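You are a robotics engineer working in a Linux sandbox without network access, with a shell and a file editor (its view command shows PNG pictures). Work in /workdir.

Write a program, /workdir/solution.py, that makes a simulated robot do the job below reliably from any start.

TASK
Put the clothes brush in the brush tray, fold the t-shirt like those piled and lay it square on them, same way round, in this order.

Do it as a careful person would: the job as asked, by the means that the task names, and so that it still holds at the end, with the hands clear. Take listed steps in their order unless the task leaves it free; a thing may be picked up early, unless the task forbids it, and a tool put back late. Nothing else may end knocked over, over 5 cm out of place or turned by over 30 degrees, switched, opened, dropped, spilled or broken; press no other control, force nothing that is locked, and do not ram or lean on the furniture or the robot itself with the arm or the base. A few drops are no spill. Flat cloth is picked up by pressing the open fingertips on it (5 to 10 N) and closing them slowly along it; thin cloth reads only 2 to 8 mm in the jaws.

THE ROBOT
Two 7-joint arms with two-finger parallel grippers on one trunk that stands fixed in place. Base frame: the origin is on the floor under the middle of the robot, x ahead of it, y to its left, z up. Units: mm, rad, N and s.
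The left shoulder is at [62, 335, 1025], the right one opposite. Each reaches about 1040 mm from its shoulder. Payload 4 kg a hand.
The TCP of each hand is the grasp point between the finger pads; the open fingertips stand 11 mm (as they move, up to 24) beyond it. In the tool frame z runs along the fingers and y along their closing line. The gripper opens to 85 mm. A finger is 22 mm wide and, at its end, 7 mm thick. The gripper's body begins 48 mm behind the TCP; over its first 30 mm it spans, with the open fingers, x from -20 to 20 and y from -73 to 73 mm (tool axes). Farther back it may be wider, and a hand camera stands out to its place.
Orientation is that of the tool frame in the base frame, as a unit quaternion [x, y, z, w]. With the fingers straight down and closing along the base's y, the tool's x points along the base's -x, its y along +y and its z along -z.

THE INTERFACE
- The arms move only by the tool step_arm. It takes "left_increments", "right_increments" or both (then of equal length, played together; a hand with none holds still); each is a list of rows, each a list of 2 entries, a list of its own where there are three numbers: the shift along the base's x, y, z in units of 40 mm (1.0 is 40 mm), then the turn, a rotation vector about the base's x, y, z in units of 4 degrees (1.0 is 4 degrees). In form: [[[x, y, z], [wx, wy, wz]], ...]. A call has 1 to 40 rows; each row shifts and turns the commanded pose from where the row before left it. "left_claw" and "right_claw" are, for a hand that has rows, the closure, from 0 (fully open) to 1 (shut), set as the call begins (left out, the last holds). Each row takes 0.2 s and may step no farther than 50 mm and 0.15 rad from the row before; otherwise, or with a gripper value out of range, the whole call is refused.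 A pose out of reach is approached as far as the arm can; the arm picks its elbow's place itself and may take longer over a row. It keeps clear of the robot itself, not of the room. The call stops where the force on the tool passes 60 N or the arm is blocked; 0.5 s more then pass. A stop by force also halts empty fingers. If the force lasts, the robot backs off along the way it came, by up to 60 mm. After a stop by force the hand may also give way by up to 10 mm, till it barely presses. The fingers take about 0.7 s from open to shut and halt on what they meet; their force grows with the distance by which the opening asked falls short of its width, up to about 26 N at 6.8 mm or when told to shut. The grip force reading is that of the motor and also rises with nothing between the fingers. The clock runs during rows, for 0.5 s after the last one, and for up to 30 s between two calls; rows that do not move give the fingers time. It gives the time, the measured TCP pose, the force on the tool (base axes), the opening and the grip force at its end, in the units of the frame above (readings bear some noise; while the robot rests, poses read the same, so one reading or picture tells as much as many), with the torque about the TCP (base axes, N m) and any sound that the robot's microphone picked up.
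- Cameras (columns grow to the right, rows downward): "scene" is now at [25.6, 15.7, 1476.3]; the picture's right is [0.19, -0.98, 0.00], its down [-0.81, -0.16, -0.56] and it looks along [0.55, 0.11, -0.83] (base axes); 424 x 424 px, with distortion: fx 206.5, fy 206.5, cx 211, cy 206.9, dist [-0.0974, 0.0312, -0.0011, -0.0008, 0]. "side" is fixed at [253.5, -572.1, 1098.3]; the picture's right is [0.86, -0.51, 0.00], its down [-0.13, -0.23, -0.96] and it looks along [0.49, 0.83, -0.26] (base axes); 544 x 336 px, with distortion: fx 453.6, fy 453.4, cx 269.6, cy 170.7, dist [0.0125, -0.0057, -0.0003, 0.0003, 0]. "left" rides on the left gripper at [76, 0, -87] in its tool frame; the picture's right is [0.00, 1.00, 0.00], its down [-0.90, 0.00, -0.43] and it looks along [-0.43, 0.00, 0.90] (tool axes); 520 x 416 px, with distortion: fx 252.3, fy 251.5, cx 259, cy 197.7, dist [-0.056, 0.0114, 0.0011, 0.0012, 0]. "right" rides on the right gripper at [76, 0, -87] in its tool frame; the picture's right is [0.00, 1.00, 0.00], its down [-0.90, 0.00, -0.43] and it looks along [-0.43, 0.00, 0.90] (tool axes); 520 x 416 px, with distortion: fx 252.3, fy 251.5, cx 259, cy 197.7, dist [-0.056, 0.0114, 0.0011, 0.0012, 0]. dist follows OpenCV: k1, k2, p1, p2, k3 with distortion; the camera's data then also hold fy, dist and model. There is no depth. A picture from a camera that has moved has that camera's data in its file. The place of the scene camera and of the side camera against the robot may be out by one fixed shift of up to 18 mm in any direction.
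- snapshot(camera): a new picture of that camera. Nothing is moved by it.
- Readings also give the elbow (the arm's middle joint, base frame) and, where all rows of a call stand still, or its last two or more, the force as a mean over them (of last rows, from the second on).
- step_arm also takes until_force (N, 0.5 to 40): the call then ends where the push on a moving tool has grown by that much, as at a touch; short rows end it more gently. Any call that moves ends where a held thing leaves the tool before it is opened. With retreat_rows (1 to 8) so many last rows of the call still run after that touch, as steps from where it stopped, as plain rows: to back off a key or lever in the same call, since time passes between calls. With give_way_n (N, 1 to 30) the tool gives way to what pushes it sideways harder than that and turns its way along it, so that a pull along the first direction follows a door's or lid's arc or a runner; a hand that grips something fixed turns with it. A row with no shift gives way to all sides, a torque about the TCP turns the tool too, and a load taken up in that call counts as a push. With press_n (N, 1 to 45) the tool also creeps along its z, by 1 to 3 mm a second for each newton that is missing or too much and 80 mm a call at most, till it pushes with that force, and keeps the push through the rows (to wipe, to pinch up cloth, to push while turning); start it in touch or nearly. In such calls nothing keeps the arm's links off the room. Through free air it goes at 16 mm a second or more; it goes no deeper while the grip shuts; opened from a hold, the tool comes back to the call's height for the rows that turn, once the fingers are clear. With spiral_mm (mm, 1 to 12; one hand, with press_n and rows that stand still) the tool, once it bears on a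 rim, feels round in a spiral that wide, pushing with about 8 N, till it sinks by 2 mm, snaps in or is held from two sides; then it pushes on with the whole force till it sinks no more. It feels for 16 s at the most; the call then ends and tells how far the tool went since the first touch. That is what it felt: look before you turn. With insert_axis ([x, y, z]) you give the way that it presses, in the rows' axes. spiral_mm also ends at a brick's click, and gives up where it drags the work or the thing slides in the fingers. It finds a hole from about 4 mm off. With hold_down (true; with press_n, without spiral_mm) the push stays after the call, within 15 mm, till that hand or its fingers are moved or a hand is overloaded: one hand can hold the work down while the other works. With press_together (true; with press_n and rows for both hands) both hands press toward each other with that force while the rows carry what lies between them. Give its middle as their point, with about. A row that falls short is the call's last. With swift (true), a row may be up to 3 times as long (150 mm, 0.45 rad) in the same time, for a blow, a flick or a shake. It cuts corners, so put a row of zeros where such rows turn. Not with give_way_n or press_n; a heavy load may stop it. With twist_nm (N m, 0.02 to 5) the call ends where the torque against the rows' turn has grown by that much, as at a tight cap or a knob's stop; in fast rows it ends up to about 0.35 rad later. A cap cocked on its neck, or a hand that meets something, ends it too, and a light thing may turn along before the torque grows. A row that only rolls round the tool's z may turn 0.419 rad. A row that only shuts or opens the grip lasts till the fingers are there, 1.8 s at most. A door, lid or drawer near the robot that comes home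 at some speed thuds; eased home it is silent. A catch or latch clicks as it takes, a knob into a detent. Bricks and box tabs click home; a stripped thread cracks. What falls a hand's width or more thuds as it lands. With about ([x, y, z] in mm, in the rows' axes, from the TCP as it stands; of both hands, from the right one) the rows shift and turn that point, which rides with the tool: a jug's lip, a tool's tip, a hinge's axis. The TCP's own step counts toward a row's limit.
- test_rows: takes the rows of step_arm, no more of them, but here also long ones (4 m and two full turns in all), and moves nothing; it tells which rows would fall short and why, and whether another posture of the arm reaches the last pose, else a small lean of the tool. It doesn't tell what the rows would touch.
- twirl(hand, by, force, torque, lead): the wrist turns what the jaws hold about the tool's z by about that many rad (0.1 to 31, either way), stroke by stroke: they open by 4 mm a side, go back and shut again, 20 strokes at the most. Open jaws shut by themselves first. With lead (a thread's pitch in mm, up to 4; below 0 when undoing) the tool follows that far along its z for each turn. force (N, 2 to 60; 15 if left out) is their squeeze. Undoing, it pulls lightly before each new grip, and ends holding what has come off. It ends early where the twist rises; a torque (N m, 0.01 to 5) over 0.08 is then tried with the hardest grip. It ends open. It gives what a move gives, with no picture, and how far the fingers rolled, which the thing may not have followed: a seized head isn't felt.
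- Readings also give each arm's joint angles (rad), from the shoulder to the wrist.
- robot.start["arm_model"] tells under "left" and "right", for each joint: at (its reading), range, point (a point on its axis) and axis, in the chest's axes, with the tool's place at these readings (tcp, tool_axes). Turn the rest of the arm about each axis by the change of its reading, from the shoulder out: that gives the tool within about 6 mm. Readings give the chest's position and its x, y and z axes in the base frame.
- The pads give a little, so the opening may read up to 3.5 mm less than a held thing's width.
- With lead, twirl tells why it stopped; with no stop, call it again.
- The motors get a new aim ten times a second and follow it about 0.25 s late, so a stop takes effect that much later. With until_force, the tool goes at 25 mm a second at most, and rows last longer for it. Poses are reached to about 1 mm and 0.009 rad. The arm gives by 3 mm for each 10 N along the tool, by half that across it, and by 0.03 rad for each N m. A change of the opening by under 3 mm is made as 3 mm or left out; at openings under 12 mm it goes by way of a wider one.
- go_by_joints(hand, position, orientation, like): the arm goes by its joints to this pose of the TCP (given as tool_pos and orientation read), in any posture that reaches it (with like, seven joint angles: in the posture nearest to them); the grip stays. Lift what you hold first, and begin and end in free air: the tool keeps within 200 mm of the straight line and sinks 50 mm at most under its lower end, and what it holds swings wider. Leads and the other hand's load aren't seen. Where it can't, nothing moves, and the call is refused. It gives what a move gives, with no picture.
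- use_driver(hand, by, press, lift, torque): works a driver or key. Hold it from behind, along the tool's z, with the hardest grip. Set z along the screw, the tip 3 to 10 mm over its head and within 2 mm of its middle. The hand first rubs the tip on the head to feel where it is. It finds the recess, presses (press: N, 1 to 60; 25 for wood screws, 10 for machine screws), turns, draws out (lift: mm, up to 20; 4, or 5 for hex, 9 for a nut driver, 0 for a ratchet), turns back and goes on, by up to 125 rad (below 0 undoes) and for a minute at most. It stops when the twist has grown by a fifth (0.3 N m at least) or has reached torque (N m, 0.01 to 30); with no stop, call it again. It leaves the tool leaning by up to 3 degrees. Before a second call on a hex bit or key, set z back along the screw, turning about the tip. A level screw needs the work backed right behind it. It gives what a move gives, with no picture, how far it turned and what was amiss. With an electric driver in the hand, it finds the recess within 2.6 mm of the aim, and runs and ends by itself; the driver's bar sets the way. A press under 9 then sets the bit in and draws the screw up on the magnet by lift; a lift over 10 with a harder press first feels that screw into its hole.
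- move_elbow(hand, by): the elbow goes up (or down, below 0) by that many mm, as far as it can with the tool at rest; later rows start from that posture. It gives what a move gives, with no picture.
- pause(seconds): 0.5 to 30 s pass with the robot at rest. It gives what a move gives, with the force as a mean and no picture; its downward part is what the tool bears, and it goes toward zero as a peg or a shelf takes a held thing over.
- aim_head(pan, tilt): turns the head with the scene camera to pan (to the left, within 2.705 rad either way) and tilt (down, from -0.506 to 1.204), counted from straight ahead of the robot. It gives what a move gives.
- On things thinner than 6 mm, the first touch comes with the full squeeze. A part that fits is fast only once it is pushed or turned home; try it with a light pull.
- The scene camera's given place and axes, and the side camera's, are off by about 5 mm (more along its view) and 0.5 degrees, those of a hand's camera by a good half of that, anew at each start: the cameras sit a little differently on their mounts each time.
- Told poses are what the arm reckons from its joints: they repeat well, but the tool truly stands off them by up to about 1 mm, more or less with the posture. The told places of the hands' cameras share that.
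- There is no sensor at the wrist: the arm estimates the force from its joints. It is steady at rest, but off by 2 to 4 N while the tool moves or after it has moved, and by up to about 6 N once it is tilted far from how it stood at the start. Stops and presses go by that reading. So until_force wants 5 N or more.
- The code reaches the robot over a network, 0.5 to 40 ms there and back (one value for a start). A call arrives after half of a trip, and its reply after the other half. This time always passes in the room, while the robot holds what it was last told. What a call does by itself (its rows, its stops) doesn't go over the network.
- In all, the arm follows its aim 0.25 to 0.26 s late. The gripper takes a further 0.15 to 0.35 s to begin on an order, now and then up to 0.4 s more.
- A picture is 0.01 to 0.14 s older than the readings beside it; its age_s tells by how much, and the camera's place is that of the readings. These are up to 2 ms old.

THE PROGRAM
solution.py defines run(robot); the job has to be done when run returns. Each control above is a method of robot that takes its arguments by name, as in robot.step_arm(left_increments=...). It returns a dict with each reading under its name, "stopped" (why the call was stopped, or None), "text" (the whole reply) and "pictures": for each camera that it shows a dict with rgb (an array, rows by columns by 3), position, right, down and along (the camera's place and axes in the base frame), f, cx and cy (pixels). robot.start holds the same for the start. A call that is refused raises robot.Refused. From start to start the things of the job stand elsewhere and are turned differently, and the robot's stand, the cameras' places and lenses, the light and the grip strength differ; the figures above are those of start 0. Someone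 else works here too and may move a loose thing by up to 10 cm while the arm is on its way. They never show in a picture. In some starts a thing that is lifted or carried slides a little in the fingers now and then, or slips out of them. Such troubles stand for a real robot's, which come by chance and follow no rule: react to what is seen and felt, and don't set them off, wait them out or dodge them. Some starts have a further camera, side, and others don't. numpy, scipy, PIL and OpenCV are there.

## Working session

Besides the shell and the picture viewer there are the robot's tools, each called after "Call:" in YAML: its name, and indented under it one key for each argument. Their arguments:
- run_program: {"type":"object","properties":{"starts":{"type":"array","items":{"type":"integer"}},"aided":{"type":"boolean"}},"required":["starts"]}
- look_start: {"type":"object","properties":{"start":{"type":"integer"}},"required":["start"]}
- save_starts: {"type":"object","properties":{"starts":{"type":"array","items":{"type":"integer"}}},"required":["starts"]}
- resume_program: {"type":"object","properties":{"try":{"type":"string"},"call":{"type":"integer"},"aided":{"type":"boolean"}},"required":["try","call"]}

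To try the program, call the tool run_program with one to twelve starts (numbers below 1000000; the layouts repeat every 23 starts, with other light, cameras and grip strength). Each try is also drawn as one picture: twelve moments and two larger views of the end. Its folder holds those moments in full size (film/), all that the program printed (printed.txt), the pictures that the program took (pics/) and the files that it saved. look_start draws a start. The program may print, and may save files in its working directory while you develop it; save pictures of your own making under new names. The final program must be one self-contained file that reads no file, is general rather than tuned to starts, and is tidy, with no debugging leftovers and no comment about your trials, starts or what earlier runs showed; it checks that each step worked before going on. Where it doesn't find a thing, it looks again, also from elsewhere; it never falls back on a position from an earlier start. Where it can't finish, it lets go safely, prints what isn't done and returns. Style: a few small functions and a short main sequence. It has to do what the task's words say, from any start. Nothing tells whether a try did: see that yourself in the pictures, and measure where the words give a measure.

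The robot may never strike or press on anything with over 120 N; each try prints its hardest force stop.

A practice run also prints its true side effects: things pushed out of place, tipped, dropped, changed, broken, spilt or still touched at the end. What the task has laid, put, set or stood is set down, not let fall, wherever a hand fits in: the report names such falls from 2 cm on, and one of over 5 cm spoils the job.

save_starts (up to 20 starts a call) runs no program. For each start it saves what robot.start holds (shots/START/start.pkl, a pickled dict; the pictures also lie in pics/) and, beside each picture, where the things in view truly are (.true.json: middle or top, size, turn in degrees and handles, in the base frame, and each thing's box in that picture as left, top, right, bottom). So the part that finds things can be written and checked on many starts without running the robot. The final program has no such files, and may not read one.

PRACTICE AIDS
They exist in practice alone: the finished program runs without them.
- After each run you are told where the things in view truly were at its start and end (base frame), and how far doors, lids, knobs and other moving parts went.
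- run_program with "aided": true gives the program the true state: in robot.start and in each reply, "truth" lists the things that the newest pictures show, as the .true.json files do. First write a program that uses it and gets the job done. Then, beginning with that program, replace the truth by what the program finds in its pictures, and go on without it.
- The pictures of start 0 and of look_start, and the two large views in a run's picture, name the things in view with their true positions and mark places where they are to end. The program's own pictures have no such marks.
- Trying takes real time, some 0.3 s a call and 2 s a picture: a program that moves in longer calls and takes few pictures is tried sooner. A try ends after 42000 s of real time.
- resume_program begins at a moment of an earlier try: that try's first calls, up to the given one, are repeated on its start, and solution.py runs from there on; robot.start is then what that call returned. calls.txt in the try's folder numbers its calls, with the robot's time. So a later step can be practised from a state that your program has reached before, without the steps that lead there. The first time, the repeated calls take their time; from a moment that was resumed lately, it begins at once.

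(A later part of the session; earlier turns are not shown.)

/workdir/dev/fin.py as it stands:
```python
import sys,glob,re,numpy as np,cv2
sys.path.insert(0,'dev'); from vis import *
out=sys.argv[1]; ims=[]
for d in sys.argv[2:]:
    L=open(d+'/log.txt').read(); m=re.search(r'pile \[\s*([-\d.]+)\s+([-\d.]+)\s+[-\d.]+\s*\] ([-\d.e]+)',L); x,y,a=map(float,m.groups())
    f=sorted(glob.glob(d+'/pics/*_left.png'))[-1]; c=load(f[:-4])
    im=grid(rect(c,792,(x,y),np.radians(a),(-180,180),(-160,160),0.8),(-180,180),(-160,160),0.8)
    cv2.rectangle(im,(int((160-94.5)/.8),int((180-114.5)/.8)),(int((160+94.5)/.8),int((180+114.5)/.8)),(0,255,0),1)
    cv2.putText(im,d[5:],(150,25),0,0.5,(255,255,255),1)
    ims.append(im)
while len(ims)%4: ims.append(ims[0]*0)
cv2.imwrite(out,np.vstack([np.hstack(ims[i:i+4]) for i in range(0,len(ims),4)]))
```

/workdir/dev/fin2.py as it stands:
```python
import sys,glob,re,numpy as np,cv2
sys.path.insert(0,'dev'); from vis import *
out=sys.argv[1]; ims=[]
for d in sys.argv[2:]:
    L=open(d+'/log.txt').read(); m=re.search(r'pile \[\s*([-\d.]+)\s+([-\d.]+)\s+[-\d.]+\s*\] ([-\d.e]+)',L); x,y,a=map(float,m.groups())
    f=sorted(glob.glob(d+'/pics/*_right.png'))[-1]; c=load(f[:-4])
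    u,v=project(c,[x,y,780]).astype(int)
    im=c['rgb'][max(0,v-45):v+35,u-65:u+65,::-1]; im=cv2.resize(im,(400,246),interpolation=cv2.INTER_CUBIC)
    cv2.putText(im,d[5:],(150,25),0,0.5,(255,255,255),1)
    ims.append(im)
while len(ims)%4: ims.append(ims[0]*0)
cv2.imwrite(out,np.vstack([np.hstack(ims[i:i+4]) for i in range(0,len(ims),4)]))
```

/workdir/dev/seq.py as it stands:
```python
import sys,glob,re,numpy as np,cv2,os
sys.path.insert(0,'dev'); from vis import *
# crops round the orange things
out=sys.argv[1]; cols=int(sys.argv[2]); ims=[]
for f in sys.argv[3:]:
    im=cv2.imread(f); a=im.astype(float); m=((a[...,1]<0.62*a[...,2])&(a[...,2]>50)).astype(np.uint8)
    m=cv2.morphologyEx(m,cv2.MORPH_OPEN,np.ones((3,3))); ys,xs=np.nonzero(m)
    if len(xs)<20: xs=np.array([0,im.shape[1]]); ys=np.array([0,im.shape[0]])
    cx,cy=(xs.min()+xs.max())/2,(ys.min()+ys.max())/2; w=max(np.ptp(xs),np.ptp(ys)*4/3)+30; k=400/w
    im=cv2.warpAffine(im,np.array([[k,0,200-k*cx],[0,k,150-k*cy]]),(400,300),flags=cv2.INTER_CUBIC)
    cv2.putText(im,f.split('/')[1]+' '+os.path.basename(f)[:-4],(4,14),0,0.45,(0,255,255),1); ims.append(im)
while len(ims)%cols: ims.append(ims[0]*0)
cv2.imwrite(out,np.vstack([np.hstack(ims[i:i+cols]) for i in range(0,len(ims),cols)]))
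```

Call:
run_program:
  starts: [0,3,18,6,13,10,22,8,21,14,19,11]
  aided: true

```text
start 0: the program ran to its end; ended at 106 s after 54 calls; force stops 0; side effects: none; picture: runs/017_start0/film.png
truly, at the start (base frame, mm): clothes brush middle [692.0, 77.0, 754.0], turned 13.0 degrees; brush tray top [717.0, -78.0, 744.0], turned 9.0 degrees; orange camp t-shirt middle [704.0, 292.0, 742.0], its own corners (two of the hem, then the upper outer ends) [[441.0, 403.0, 742.0], [515.0, 78.0, 742.0], [872.0, 71.0, 743.0], [760.0, 563.0, 743.0]], the middle of its top edge [901.0, 337.0, 742.0], 100% lying open; folded camp t-shirt middle [538.0, 631.0, 771.0], turned -90.0 degrees; folded camp t-shirt middle [537.0, 620.0, 750.0], turned -92.0 degrees; brush tray middle [717.0, -78.0, 754.0], turned 9.0 degrees
truly, at the end (base frame, mm): clothes brush middle [718.0, -78.0, 758.0], turned 9.0 degrees; brush tray top [717.0, -78.0, 744.0], turned 9.0 degrees; orange camp t-shirt middle [742.0, 623.0, 758.0], its own corners (two of the hem, then the upper outer ends) [[681.0, 654.0, 741.0], [743.0, 586.0, 741.0], [736.0, 671.0, 764.0], [816.0, 616.0, 757.0]], the middle of its top edge [796.0, 720.0, 742.0], 24% lying open; folded camp t-shirt middle [547.0, 635.0, 771.0], turned -91.0 degrees; folded camp t-shirt middle [546.0, 624.0, 750.0], turned -94.0 degrees; brush tray middle [717.0, -78.0, 754.0], turned 9.0 degrees

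start 3: the program ran to its end; ended at 80 s after 39 calls; force stops 0; side effects: none; picture: runs/017_start3/film.png
truly, at the start (base frame, mm): clothes brush middle [636.0, -42.0, 754.0], turned 30.0 degrees; brush tray top [724.0, -218.0, 744.0], turned 23.0 degrees; orange camp t-shirt middle [757.0, 196.0, 742.0], its own corners (two of the hem, then the upper outer ends) [[501.0, 323.0, 742.0], [554.0, -5.0, 742.0], [910.0, -35.0, 743.0], [830.0, 463.0, 743.0]], the middle of its top edge [957.0, 228.0, 742.0], 100% lying open; brush tray middle [724.0, -218.0, 754.0], turned 23.0 degrees
truly, at the end (base frame, mm): clothes brush middle [725.0, -218.0, 758.0], turned 23.0 degrees; brush tray top [724.0, -218.0, 744.0], turned 23.0 degrees; orange camp t-shirt middle [641.0, 593.0, 802.0], its own corners (two of the hem, then the upper outer ends) [[693.0, 628.0, 797.0], [706.0, 579.0, 804.0], [652.0, 630.0, 815.0], [668.0, 551.0, 797.0]], the middle of its top edge [738.0, 633.0, 791.0], 23% lying open; folded camp t-shirt middle [650.0, 598.0, 771.0], turned -63.0 degrees; brush tray middle [724.0, -218.0, 754.0], turned 23.0 degrees; folded camp t-shirt middle [652.0, 594.0, 750.0], turned -65.0 degrees

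start 18: the program ran to its end; ended at 75 s after 39 calls; force stops 0; side effects: none; picture: runs/017_start18/film.png
truly, at the start (base frame, mm): clothes brush middle [625.0, -28.0, 754.0], turned -8.0 degrees; brush tray top [631.0, -175.0, 744.0], turned 39.0 degrees; orange camp t-shirt middle [767.0, 203.0, 742.0], its own corners (two of the hem, then the upper outer ends) [[536.0, 369.0, 742.0], [535.0, 36.0, 742.0], [882.0, -50.0, 743.0], [882.0, 455.0, 743.0]], the middle of its top edge [970.0, 203.0, 742.0], 100% lying open; brush tray middle [631.0, -175.0, 754.0], turned 39.0 degrees
truly, at the end (base frame, mm): clothes brush middle [631.0, -174.0, 758.0], turned 39.0 degrees; brush tray top [631.0, -175.0, 744.0], turned 39.0 degrees; orange camp t-shirt middle [691.0, 613.0, 796.0], its own corners (two of the hem, then the upper outer ends) [[809.0, 598.0, 799.0], [803.0, 561.0, 793.0], [715.0, 608.0, 803.0], [664.0, 558.0, 792.0]], the middle of its top edge [775.0, 567.0, 802.0], 26% lying open; brush tray middle [631.0, -175.0, 754.0], turned 39.0 degrees; folded camp t-shirt middle [690.0, 614.0, 771.0], turned -111.0 degrees; folded camp t-shirt middle [685.0, 611.0, 750.0], turned -114.0 degrees

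start 6: the program ran to its end; ended at 78 s after 41 calls; force stops 0; side effects: none; picture: runs/017_start6/film.png
truly, at the start (base frame, mm): clothes brush middle [628.0, -39.0, 754.0], turned 22.0 degrees; brush tray top [683.0, -145.0, 744.0], turned 5.0 degrees; orange camp t-shirt middle [735.0, 231.0, 742.0], its own corners (two of the hem, then the upper outer ends) [[471.0, 339.0, 742.0], [548.0, 15.0, 742.0], [905.0, 12.0, 743.0], [788.0, 503.0, 743.0]], the middle of its top edge [932.0, 278.0, 742.0], 100% lying open; folded camp t-shirt middle [555.0, 557.0, 771.0], turned -63.0 degrees; folded camp t-shirt middle [557.0, 555.0, 750.0], turned -66.0 degrees; brush tray middle [683.0, -145.0, 754.0], turned 5.0 degrees
truly, at the end (base frame, mm): clothes brush middle [683.0, -146.0, 758.0], turned 5.0 degrees; brush tray top [683.0, -145.0, 744.0], turned 5.0 degrees; orange camp t-shirt middle [559.0, 566.0, 795.0], its own corners (two of the hem, then the upper outer ends) [[640.0, 620.0, 800.0], [688.0, 583.0, 788.0], [585.0, 635.0, 800.0], [616.0, 556.0, 796.0]], the middle of its top edge [634.0, 636.0, 800.0], 27% lying open; brush tray middle [683.0, -145.0, 754.0], turned 5.0 degrees; folded camp t-shirt middle [555.0, 557.0, 771.0], turned -63.0 degrees; folded camp t-shirt middle [557.0, 555.0, 750.0], turned -66.0 degrees

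start 13: the program ran to its end; ended at 82 s after 41 calls; force stops 0; side effects: none; picture: runs/017_start13/film.png
truly, at the start (base frame, mm): clothes brush middle [623.0, 0.0, 754.0], turned 11.0 degrees; brush tray top [634.0, -180.0, 744.0], turned -13.0 degrees; orange camp t-shirt middle [735.0, 208.0, 742.0], its own corners (two of the hem, then the upper outer ends) [[488.0, 351.0, 742.0], [521.0, 20.0, 742.0], [874.0, -32.0, 743.0], [825.0, 470.0, 743.0]], the middle of its top edge [937.0, 228.0, 742.0], 100% lying open; brush tray middle [634.0, -180.0, 754.0], turned -13.0 degrees
truly, at the end (base frame, mm): clothes brush middle [634.0, -181.0, 758.0], turned -13.0 degrees; brush tray top [634.0, -180.0, 744.0], turned -13.0 degrees; orange camp t-shirt middle [694.0, 634.0, 795.0], its own corners (two of the hem, then the upper outer ends) [[800.0, 626.0, 793.0], [801.0, 583.0, 793.0], [729.0, 689.0, 803.0], [733.0, 587.0, 800.0]], the middle of its top edge [795.0, 622.0, 794.0], 25% lying open; brush tray middle [634.0, -180.0, 754.0], turned -13.0 degrees; folded camp t-shirt middle [691.0, 628.0, 771.0], turned -98.0 degrees; folded camp t-shirt middle [687.0, 619.0, 750.0], turned -101.0 degrees

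start 10: the program ran to its end; ended at 105 s after 51 calls; force stops 0; side effects: none; picture: runs/017_start10/film.png
truly, at the start (base frame, mm): clothes brush middle [693.0, 130.0, 754.0], turned -8.0 degrees; brush tray top [665.0, -57.0, 744.0], turned 47.0 degrees; orange camp t-shirt middle [731.0, 349.0, 742.0], its own corners (two of the hem, then the upper outer ends) [[475.0, 475.0, 742.0], [531.0, 147.0, 742.0], [887.0, 120.0, 743.0], [802.0, 617.0, 743.0]], the middle of its top edge [931.0, 383.0, 742.0], 100% lying open; brush tray middle [665.0, -57.0, 754.0], turned 47.0 degrees
truly, at the end (base frame, mm): clothes brush middle [666.0, -55.0, 758.0], turned 47.0 degrees; brush tray top [665.0, -57.0, 744.0], turned 47.0 degrees; orange camp t-shirt middle [566.0, 689.0, 793.0], its own corners (two of the hem, then the upper outer ends) [[646.0, 765.0, 756.0], [648.0, 703.0, 742.0], [537.0, 717.0, 802.0], [598.0, 673.0, 792.0]], the middle of its top edge [618.0, 744.0, 806.0], 23% lying open; folded camp t-shirt middle [492.0, 686.0, 771.0], turned -84.0 degrees; brush tray middle [665.0, -57.0, 754.0], turned 47.0 degrees; folded camp t-shirt middle [523.0, 678.0, 750.0], turned -86.0 degrees

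start 22: the program crashed; ended at 64 s after 30 calls; force stops 0; side effects: camp tee is still touched; picture: runs/017_start22/film.png
truly, at the start (base frame, mm): clothes brush middle [677.0, 38.0, 754.0], turned -9.0 degrees; brush tray top [673.0, -84.0, 744.0], turned 17.0 degrees; orange camp t-shirt middle [719.0, 303.0, 742.0], its own corners (two of the hem, then the upper outer ends) [[454.0, 411.0, 742.0], [532.0, 87.0, 742.0], [889.0, 84.0, 743.0], [771.0, 575.0, 743.0]], the middle of its top edge [916.0, 350.0, 742.0], 100% lying open; brush tray middle [673.0, -84.0, 754.0], turned 17.0 degrees
truly, at the end (base frame, mm): clothes brush middle [674.0, -84.0, 758.0], turned 17.0 degrees; brush tray top [673.0, -84.0, 744.0], turned 17.0 degrees; orange camp t-shirt middle [646.0, 223.0, 783.0], its own corners (two of the hem, then the upper outer ends) [[630.0, 209.0, 741.0], [642.0, 197.0, 741.0], [627.0, 264.0, 758.0], [680.0, 235.0, 743.0]], the middle of its top edge [678.0, 327.0, 742.0], 21% lying open; brush tray middle [673.0, -84.0, 754.0], turned 17.0 degrees
Traceback (most recent call last):
  File "solution.py", line 281, in run
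    V[0](b,G,P,*V[1:])
    ~~~~^^^^^^^^^^^^^^
  File "solution.py", line 250, in packet
    b.move(left=[at(K.p(u,0,0),K.yaw,h,t) for u,h,t in ((70,145,0),(30,110,15),(-20,65,35),(-72,22,50))],step=22,tag='half')
    ~~~~~~^^^^^^^^^^^^^^^^^^^^^^^^^^^^^^^^^^^^^^^^^^^^^^^^^^^^^^^^^^^^^^^^^^^^^^^^^^^^^^^^^^^^^^^^^^^^^^^^^^^^^^^^^^^^^^^^^^
  File "solution.py", line 61, in move
    return s.play(paths,claw,tag,**kw)
           ~~~~~~^^^^^^^^^^^^^^^^^^^^^
  File "solution.py", line 44, in play
    print(s.last['text']); raise RuntimeError('short '+h+' '+tag)
                           ^^^^^^^^^^^^^^^^^^^^^^^^^^^^^^^^^^^^^^
RuntimeError: short left half

start 8: the program ran to its end; ended at 79 s after 40 calls; force stops 0; side effects: none; picture: runs/017_start8/film.png
truly, at the start (base frame, mm): clothes brush middle [602.0, -40.0, 754.0], turned 12.0 degrees; brush tray top [659.0, -199.0, 744.0], turned -20.0 degrees; orange camp t-shirt middle [733.0, 205.0, 742.0], its own corners (two of the hem, then the upper outer ends) [[489.0, 352.0, 742.0], [516.0, 20.0, 742.0], [869.0, -37.0, 743.0], [827.0, 466.0, 743.0]], the middle of its top edge [935.0, 222.0, 742.0], 100% lying open; brush tray middle [659.0, -199.0, 754.0], turned -20.0 degrees
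truly, at the end (base frame, mm): clothes brush middle [659.0, -199.0, 758.0], turned -20.0 degrees; orange camp t-shirt middle [677.0, 609.0, 796.0], its own corners (two of the hem, then the upper outer ends) [[761.0, 608.0, 790.0], [761.0, 576.0, 766.0], [720.0, 651.0, 810.0], [752.0, 595.0, 793.0]], the middle of its top edge [779.0, 588.0, 778.0], 24% lying open; brush tray middle [659.0, -199.0, 754.0], turned -20.0 degrees; folded camp t-shirt middle [620.0, 642.0, 771.0], turned -81.0 degrees; folded camp t-shirt middle [646.0, 614.0, 750.0], turned -100.0 degrees

start 21: the program ran to its end; ended at 82 s after 40 calls; force stops 0; side effects: none; picture: runs/017_start21/film.png
truly, at the start (base frame, mm): clothes brush middle [676.0, -89.0, 754.0], turned -1.0 degrees; brush tray top [682.0, -225.0, 744.0], turned -5.0 degrees; orange camp t-shirt middle [746.0, 174.0, 742.0], its own corners (two of the hem, then the upper outer ends) [[490.0, 300.0, 742.0], [544.0, -28.0, 742.0], [900.0, -56.0, 743.0], [817.0, 442.0, 743.0]], the middle of its top edge [945.0, 207.0, 742.0], 100% lying open; brush tray middle [682.0, -225.0, 754.0], turned -5.0 degrees
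truly, at the end (base frame, mm): clothes brush middle [683.0, -225.0, 758.0], turned -5.0 degrees; brush tray top [682.0, -225.0, 744.0], turned -5.0 degrees; orange camp t-shirt middle [704.0, 585.0, 794.0], its own corners (two of the hem, then the upper outer ends) [[810.0, 594.0, 792.0], [816.0, 581.0, 792.0], [717.0, 633.0, 797.0], [755.0, 597.0, 790.0]], the middle of its top edge [798.0, 610.0, 802.0], 25% lying open; folded camp t-shirt middle [697.0, 579.0, 771.0], turned -81.0 degrees; brush tray middle [682.0, -225.0, 754.0], turned -5.0 degrees; folded camp t-shirt middle [702.0, 569.0, 750.0], turned -84.0 degrees

start 14: the program ran to its end; ended at 84 s after 39 calls; force stops 0; side effects: none; picture: runs/017_start14/film.png
truly, at the start (base frame, mm): clothes brush middle [688.0, -88.0, 754.0], turned 13.0 degrees; brush tray top [720.0, -232.0, 744.0], turned -34.0 degrees; orange camp t-shirt middle [760.0, 140.0, 742.0], its own corners (two of the hem, then the upper outer ends) [[531.0, 310.0, 742.0], [526.0, -23.0, 742.0], [871.0, -114.0, 743.0], [879.0, 391.0, 743.0]], the middle of its top edge [963.0, 137.0, 742.0], 100% lying open; brush tray middle [720.0, -232.0, 754.0], turned -34.0 degrees; folded camp t-shirt middle [658.0, 522.0, 771.0], turned -86.0 degrees; folded camp t-shirt middle [660.0, 517.0, 750.0], turned -88.0 degrees
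truly, at the end (base frame, mm): clothes brush middle [720.0, -231.0, 758.0], turned -34.0 degrees; brush tray top [720.0, -232.0, 744.0], turned -34.0 degrees; orange camp t-shirt middle [654.0, 521.0, 797.0], its own corners (two of the hem, then the upper outer ends) [[757.0, 555.0, 805.0], [756.0, 530.0, 795.0], [681.0, 536.0, 799.0], [683.0, 448.0, 789.0]], the middle of its top edge [753.0, 503.0, 817.0], 24% lying open; folded camp t-shirt middle [658.0, 522.0, 771.0], turned -86.0 degrees; folded camp t-shirt middle [660.0, 517.0, 750.0], turned -88.0 degrees; brush tray middle [720.0, -232.0, 754.0], turned -34.0 degrees

start 19: the program ran to its end; ended at 81 s after 41 calls; force stops 0; side effects: none; picture: runs/017_start19/film.png
truly, at the start (base frame, mm): clothes brush middle [664.0, -68.0, 754.0], turned 7.0 degrees; brush tray top [720.0, -276.0, 744.0], turned -30.0 degrees; orange camp t-shirt middle [744.0, 150.0, 742.0], its own corners (two of the hem, then the upper outer ends) [[491.0, 281.0, 742.0], [539.0, -48.0, 742.0], [894.0, -84.0, 743.0], [822.0, 416.0, 743.0]], the middle of its top edge [945.0, 179.0, 742.0], 100% lying open; brush tray middle [720.0, -276.0, 754.0], turned -30.0 degrees
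truly, at the end (base frame, mm): clothes brush middle [720.0, -278.0, 758.0], turned -30.0 degrees; orange camp t-shirt middle [683.0, 544.0, 799.0], its own corners (two of the hem, then the upper outer ends) [[780.0, 607.0, 801.0], [790.0, 592.0, 789.0], [690.0, 571.0, 809.0], [736.0, 495.0, 797.0]], the middle of its top edge [762.0, 599.0, 824.0], 23% lying open; folded camp t-shirt middle [681.0, 546.0, 771.0], turned -58.0 degrees; folded camp t-shirt middle [685.0, 537.0, 750.0], turned -61.0 degrees; brush tray middle [720.0, -276.0, 754.0], turned -30.0 degrees

start 11: the program crashed; ended at 29 s after 15 calls; force stops 0; side effects: camp tee is still touched; picture: runs/017_start11/film.png
truly, at the start (base frame, mm): clothes brush middle [670.0, -102.0, 754.0], turned -3.0 degrees; brush tray top [715.0, -234.0, 744.0], turned -19.0 degrees; orange camp t-shirt middle [751.0, 144.0, 742.0], its own corners (two of the hem, then the upper outer ends) [[501.0, 282.0, 742.0], [540.0, -49.0, 742.0], [895.0, -94.0, 743.0], [835.0, 408.0, 743.0]], the middle of its top edge [952.0, 167.0, 742.0], 100% lying open; brush tray middle [715.0, -234.0, 754.0], turned -19.0 degrees; folded camp t-shirt middle [630.0, 507.0, 771.0], turned -103.0 degrees; folded camp t-shirt middle [626.0, 501.0, 750.0], turned -105.0 degrees
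truly, at the end (base frame, mm): clothes brush middle [716.0, -234.0, 758.0], turned -19.0 degrees; orange camp t-shirt middle [752.0, 131.0, 751.0], its own corners (two of the hem, then the upper outer ends) [[505.0, 251.0, 742.0], [536.0, 0.0, 742.0], [890.0, -53.0, 742.0], [839.0, 376.0, 742.0]], the middle of its top edge [953.0, 134.0, 742.0], 85% lying open; brush tray middle [715.0, -234.0, 754.0], turned -19.0 degrees
Traceback (most recent call last):
  File "solution.py", line 276, in run
    roll_round(b); P=b.P=pile_frame(b,F); print('pile',P.o,P.yaw); brush(b); sides(b,F,S,92,LAYS[2])
                                                                             ~~~~~^^^^^^^^^^^^^^^^^^
  File "solution.py", line 199, in sides
    path([(F,-C,60,0)],step=30); b.sync('left'); b.sync('right')
    ~~~~^^^^^^^^^^^^^^^^^^^^^^^
  File "solution.py", line 195, in path
    return b.move(left=[p[0] for p in P],right=[p[1] for p in P],**k)
           ~~~~~~^^^^^^^^^^^^^^^^^^^^^^^^^^^^^^^^^^^^^^^^^^^^^^^^^^^^
  File "solution.py", line 61, in move
    return s.play(paths,claw,tag,**kw)
           ~~~~~~^^^^^^^^^^^^^^^^^^^^^
  File "solution.py", line 44, in play
    print(s.last['text']); raise RuntimeError('short '+h+' '+tag)
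                           ^^^^^^^^^^^^^^^^^^^^^^^^^^^^^^^^^^^^^^
RuntimeError: short left move
```

```bash
cd /workdir; D=$(for n in 14 18 3 6 13 19 8 21 10 0; do echo runs/017_start$n; done); python3 dev/fin.py pics/f17.png $D; python3 dev/fin2.py pics/f17s.png $D; for d in $D; do echo $d; grep -E "variant|strip|packet near" $d/log.txt; grep -E "truth" $d/log.txt | tail -1; done; grep -A4 "shut t" runs/017_start11/log.txt | cut -c1-300; grep -E "joint angles|elbow" runs/017_start11/log.txt;  grep -A30 "^half" runs/017_start22/log.txt | grep -E "half|left"| cut -c1-300
```

```text
runs/017_start14
variant 14 free (0,)
strip hem 4 len 444 edges {20: (66, -99, 165), 80: (68, -98, 166), 150: (72, -98, 170), 220: (74, -98, 172), 280: (71, -98, 169), 340: (72, -98, 170), 390: (73, -99, 172)}
   truth ('own_corners', [[101, 26, 65], [98, 1, 55], [24, 12, 59], [20, -76, 49]]) ('neck', [93, -26, 77]) ('centre', [-4, -1, 57]) 827.0 0.24
runs/017_start18
variant 18 free (0,)
strip hem 7 len 442 edges {20: (66, -103, 169), 80: (67, -100, 167), 150: (67, -101, 168), 220: (65, -101, 166), 280: (64, -101, 165), 340: (60, -100, 160), 390: (55, -100, 155)}
   truth ('own_corners', [[117, 28, 59], [124, -9, 53], [25, 3, 63], [-4, -62, 52]]) ('neck', [96, -13, 62]) ('centre', [1, -1, 56]) 830.0 0.26
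runs/017_start3
variant 3 free (1,)
strip hem -2 len 445 edges {20: (74, -98, 172), 80: (76, -97, 173), 150: (80, -95, 175), 220: (84, -96, 180), 280: (83, -95, 178), 340: (82, -95, 177), 390: (80, -99, 179)}
   truth ('own_corners', [[52, 7, 57], [41, -42, 64], [16, 28, 75], [-5, -50, 57]]) ('neck', [94, -9, 51]) ('centre', [-10, 0, 62]) 836.0 0.23
runs/017_start6
variant 6 semi (165, 50)
strip hem -3 len 448 edges {20: (71, -97, 168), 80: (74, -95, 169), 150: (78, -94, 172), 220: (81, -95, 176), 280: (80, -93, 173), 340: (78, -92, 170), 390: (74, -91, 165)}
   truth ('own_corners', [[104, 18, 60], [130, -37, 48], [62, 56, 60], [54, -29, 56]]) ('neck', [106, 35, 60]) ('centre', [8, 6, 55]) 816.0 0.27
runs/017_start13
variant 13 semi (145, 65)
strip hem 0 len 444 edges {20: (68, -97, 165), 80: (72, -98, 170), 150: (76, -98, 174), 220: (77, -99, 176), 280: (76, -98, 174), 340: (75, -97, 172), 390: (74, -97, 171)}
   truth ('own_corners', [[108, 13, 53], [115, -29, 53], [29, 66, 63], [47, -35, 60]]) ('neck', [104, 9, 54]) ('centre', [2, 6, 55]) 829.0 0.25
runs/017_start19
variant 19 semi (165, 50)
strip hem -1 len 440 edges {20: (72, -97, 169), 80: (72, -96, 168), 150: (71, -95, 166), 220: (70, -95, 165), 280: (68, -95, 163), 340: (65, -96, 161), 390: (51, -99, 150)}
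   truth ('own_corners', [[115, 0, 61], [116, -18, 49], [20, 17, 69], [19, -72, 57]]) ('neck', [96, 3, 84]) ('centre', [0, -2, 59]) 834.0 0.23
runs/017_start8
variant 8 pivot (150,)
strip hem -4 len 451 edges {20: (74, -102, 176), 80: (75, -101, 176), 150: (79, -100, 179), 220: (84, -99, 183), 280: (82, -99, 181), 340: (82, -98, 180), 390: (81, -99, 180)}
   truth ('own_corners', [[85, 4, 50], [90, -27, 26], [38, 40, 70], [79, -10, 53]]) ('neck', [106, -13, 38]) ('centre', [2, -8, 56]) 831.0 0.24
runs/017_start21
variant 21 pivot (150,)
strip hem 1 len 439 edges {20: (67, -98, 165), 80: (71, -96, 167), 150: (75, -95, 170), 220: (76, -96, 172), 280: (76, -97, 173), 340: (74, -97, 171), 390: (73, -99, 172)}
   truth ('own_corners', [[107, -1, 52], [111, -15, 52], [20, 51, 57], [53, 10, 50]]) ('neck', [97, 17, 62]) ('centre', [1, 5, 54]) 816.0 0.25
runs/017_start10
variant 10 packet (1,)
strip hem 3 len 439 edges {20: (75, -95, 170), 80: (80, -95, 175), 150: (86, -93, 179), 220: (89, -93, 182), 280: (89, -94, 183), 340: (87, -95, 182), 390: (85, -96, 181)}
packet near -93 len 179 199 w [183 185 200 199 182] mid -9.0 turn -5.1
packet near -127 len 171 212 w [152 167 230 208 174] mid 4.0 turn 2.4
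   truth ('own_corners', [[91, 59, 16], [85, -2, 2], [-23, 25, 62], [32, -26, 52]]) ('neck', [61, 42, 66]) ('centre', [2, -6, 53]) 832.0 0.23
runs/017_start0
variant 0 packet (0,)
strip hem -2 len 445 edges {20: (80, -112, 192), 80: (76, -102, 178), 150: (69, -104, 173), 220: (69, -101, 170), 280: (73, -97, 170), 340: (73, -95, 168), 390: (69, -94, 163)}
packet near -100 len 196 208 w [165 173 178 212 183] mid 6.0 turn 2.1
packet near -170 len 212 245 w [140 150 176 215 204 152] mid -2.0 turn -1.6
   truth ('own_corners', [[143, 23, 1], [205, -45, 1], [198, 40, 24], [278, -15, 17]]) ('neck', [258, 89, 2]) ('centre', [204, -8, 18]) 789.0 0.24
shut t=28.2 wall=240  | l [909.9, 68.4, 766.3] F[-3.7, 3.4, 6.6] w4.7 g20.7 | r [556.4, 30.0, 765.5] F[-1.4, 2.4, 8.2] w4.3 g5.3
move t=29.1 wall=277  | l [897.1, 69.9, 807.8] F[0.4, 2.4, -4.5] w4.7 g20.6 | r [548.6, 26.3, 813.2] F[-0.1, 2.8, -1.8] w3.5 g4.1
time: 29.1
left_tool_pos: [897.1, 69.9, 807.8]
left_orientation: [0.927, 0.054, 0.371, -0.022]
left_joint angles: [0.602, 1.283, 0.588, 0.75, -0.175, 0.531, -0.597]
left_elbow: [397.1, 106.0, 1141.0]
right_joint angles: [1.227, 0.834, 0.55, 1.909, -1.157, -0.124, 0.361]
right_elbow: [172.0, -37.1, 1304.9]
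half t=63.8 wall=1284  | l [641.4, 182.2, 858.8] F[-0.7, -2.1, -0.1] w6.7 g19.9
left_tool_pos: [641.4, 182.2, 858.8]
left_orientation: [0.977, -0.116, 0.019, -0.179]
left_ft_force: [-0.7, -2.1, -0.1]
left_moment: [0.23, 0.03, 0.14]
left_grip_width: 6.7
left_grip_force: 19.9
left_joint angles: [3.06, -1.335, 1.632, 1.152, 1.581, 1.878, -0.787]
left_elbow: [467.0, 352.1, 1128.9]
left hand out of reach, approached as far as the arm can: row 7 (row 7: joint 1 at its end (1 is at the shoulder); short by 15.0 mm and 0.07 rad)
left joints allow a turn about the tool's z of: [3.84, -2.269]
```

View /workdir/pics/f17.png

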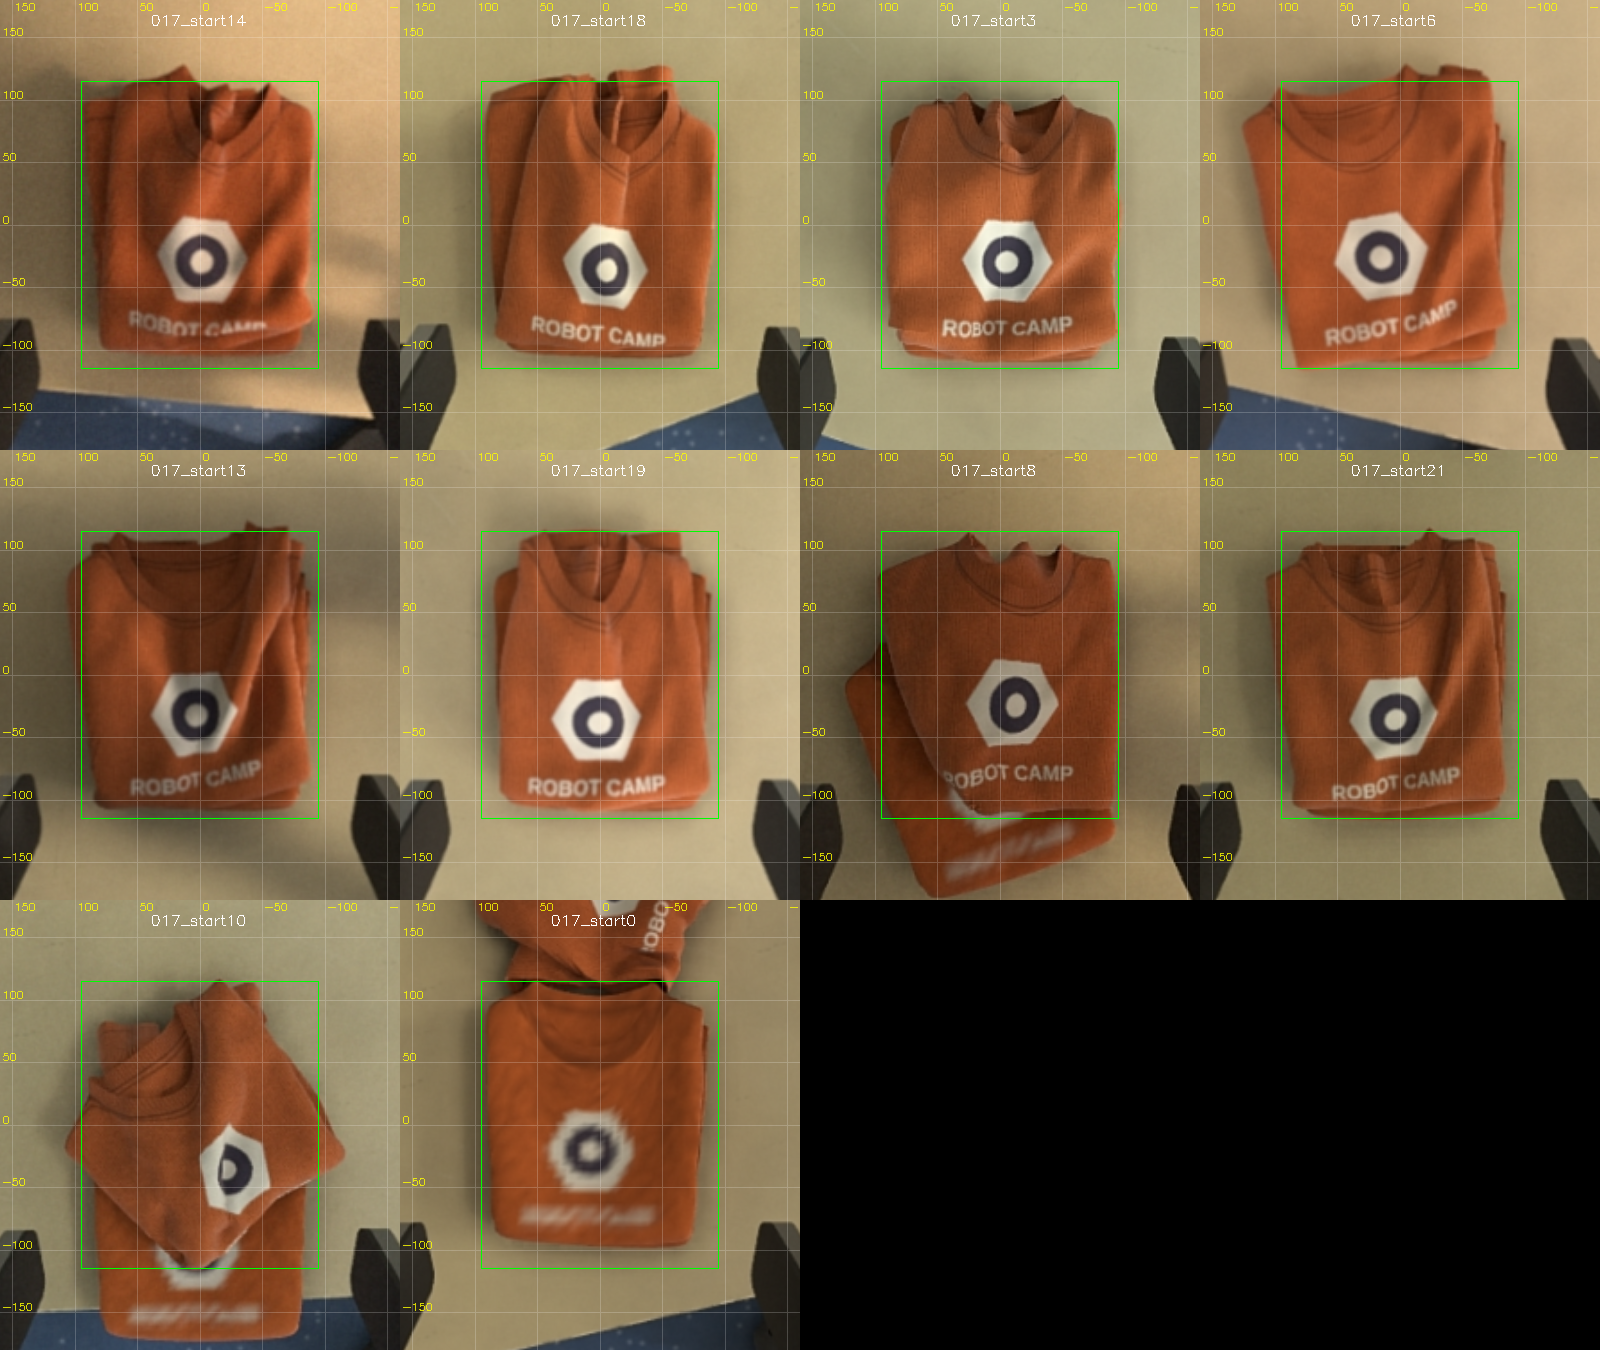

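```bash
cd /workdir; python3 dev/seq.py pics/s.png 4 $(ls runs/017_start0/pics/*_left.png | tail -4 | head -3; ls runs/017_start0/pics/*_right.png | tail -3 | head -1;  for n in 6 19 18; do ls runs/017_start$n/pics/*_right.png | tail -5 | head -4; done); grep -E "^(press|slide|half)" runs/017_start0/log.txt runs/017_start10/log.txt
```

```text
runs/017_start0/log.txt:half t=62.3 wall=1276  | l [601.7, 80.3, 781.5] F[0.2, -1.1, 0.0] w6.0 g16.0
runs/017_start0/log.txt:press t=74.0 wall=1401  | l [621.9, 182.3, 788.9] F[2.3, -1.1, 0.7] w85.2 g0.1
runs/017_start0/log.txt:slide t=80.1 wall=1624  | l [794.1, 629.5, 771.3] F[1.8, -2.3, 5.2] w85.6 g0.0
runs/017_start10/log.txt:half t=68.2 wall=1411  | l [611.7, 145.9, 777.2] F[1.8, 0.3, 0.1] w6.0 g10.7
runs/017_start10/log.txt:press t=80.0 wall=1512  | l [650.9, 249.4, 784.5] F[0.5, 0.2, -0.7] w85.2 g0.1
runs/017_start10/log.txt:slide t=86.2 wall=1786  | l [814.6, 721.0, 774.0] F[0.9, -4.0, 4.7] w84.9 g0.1
```

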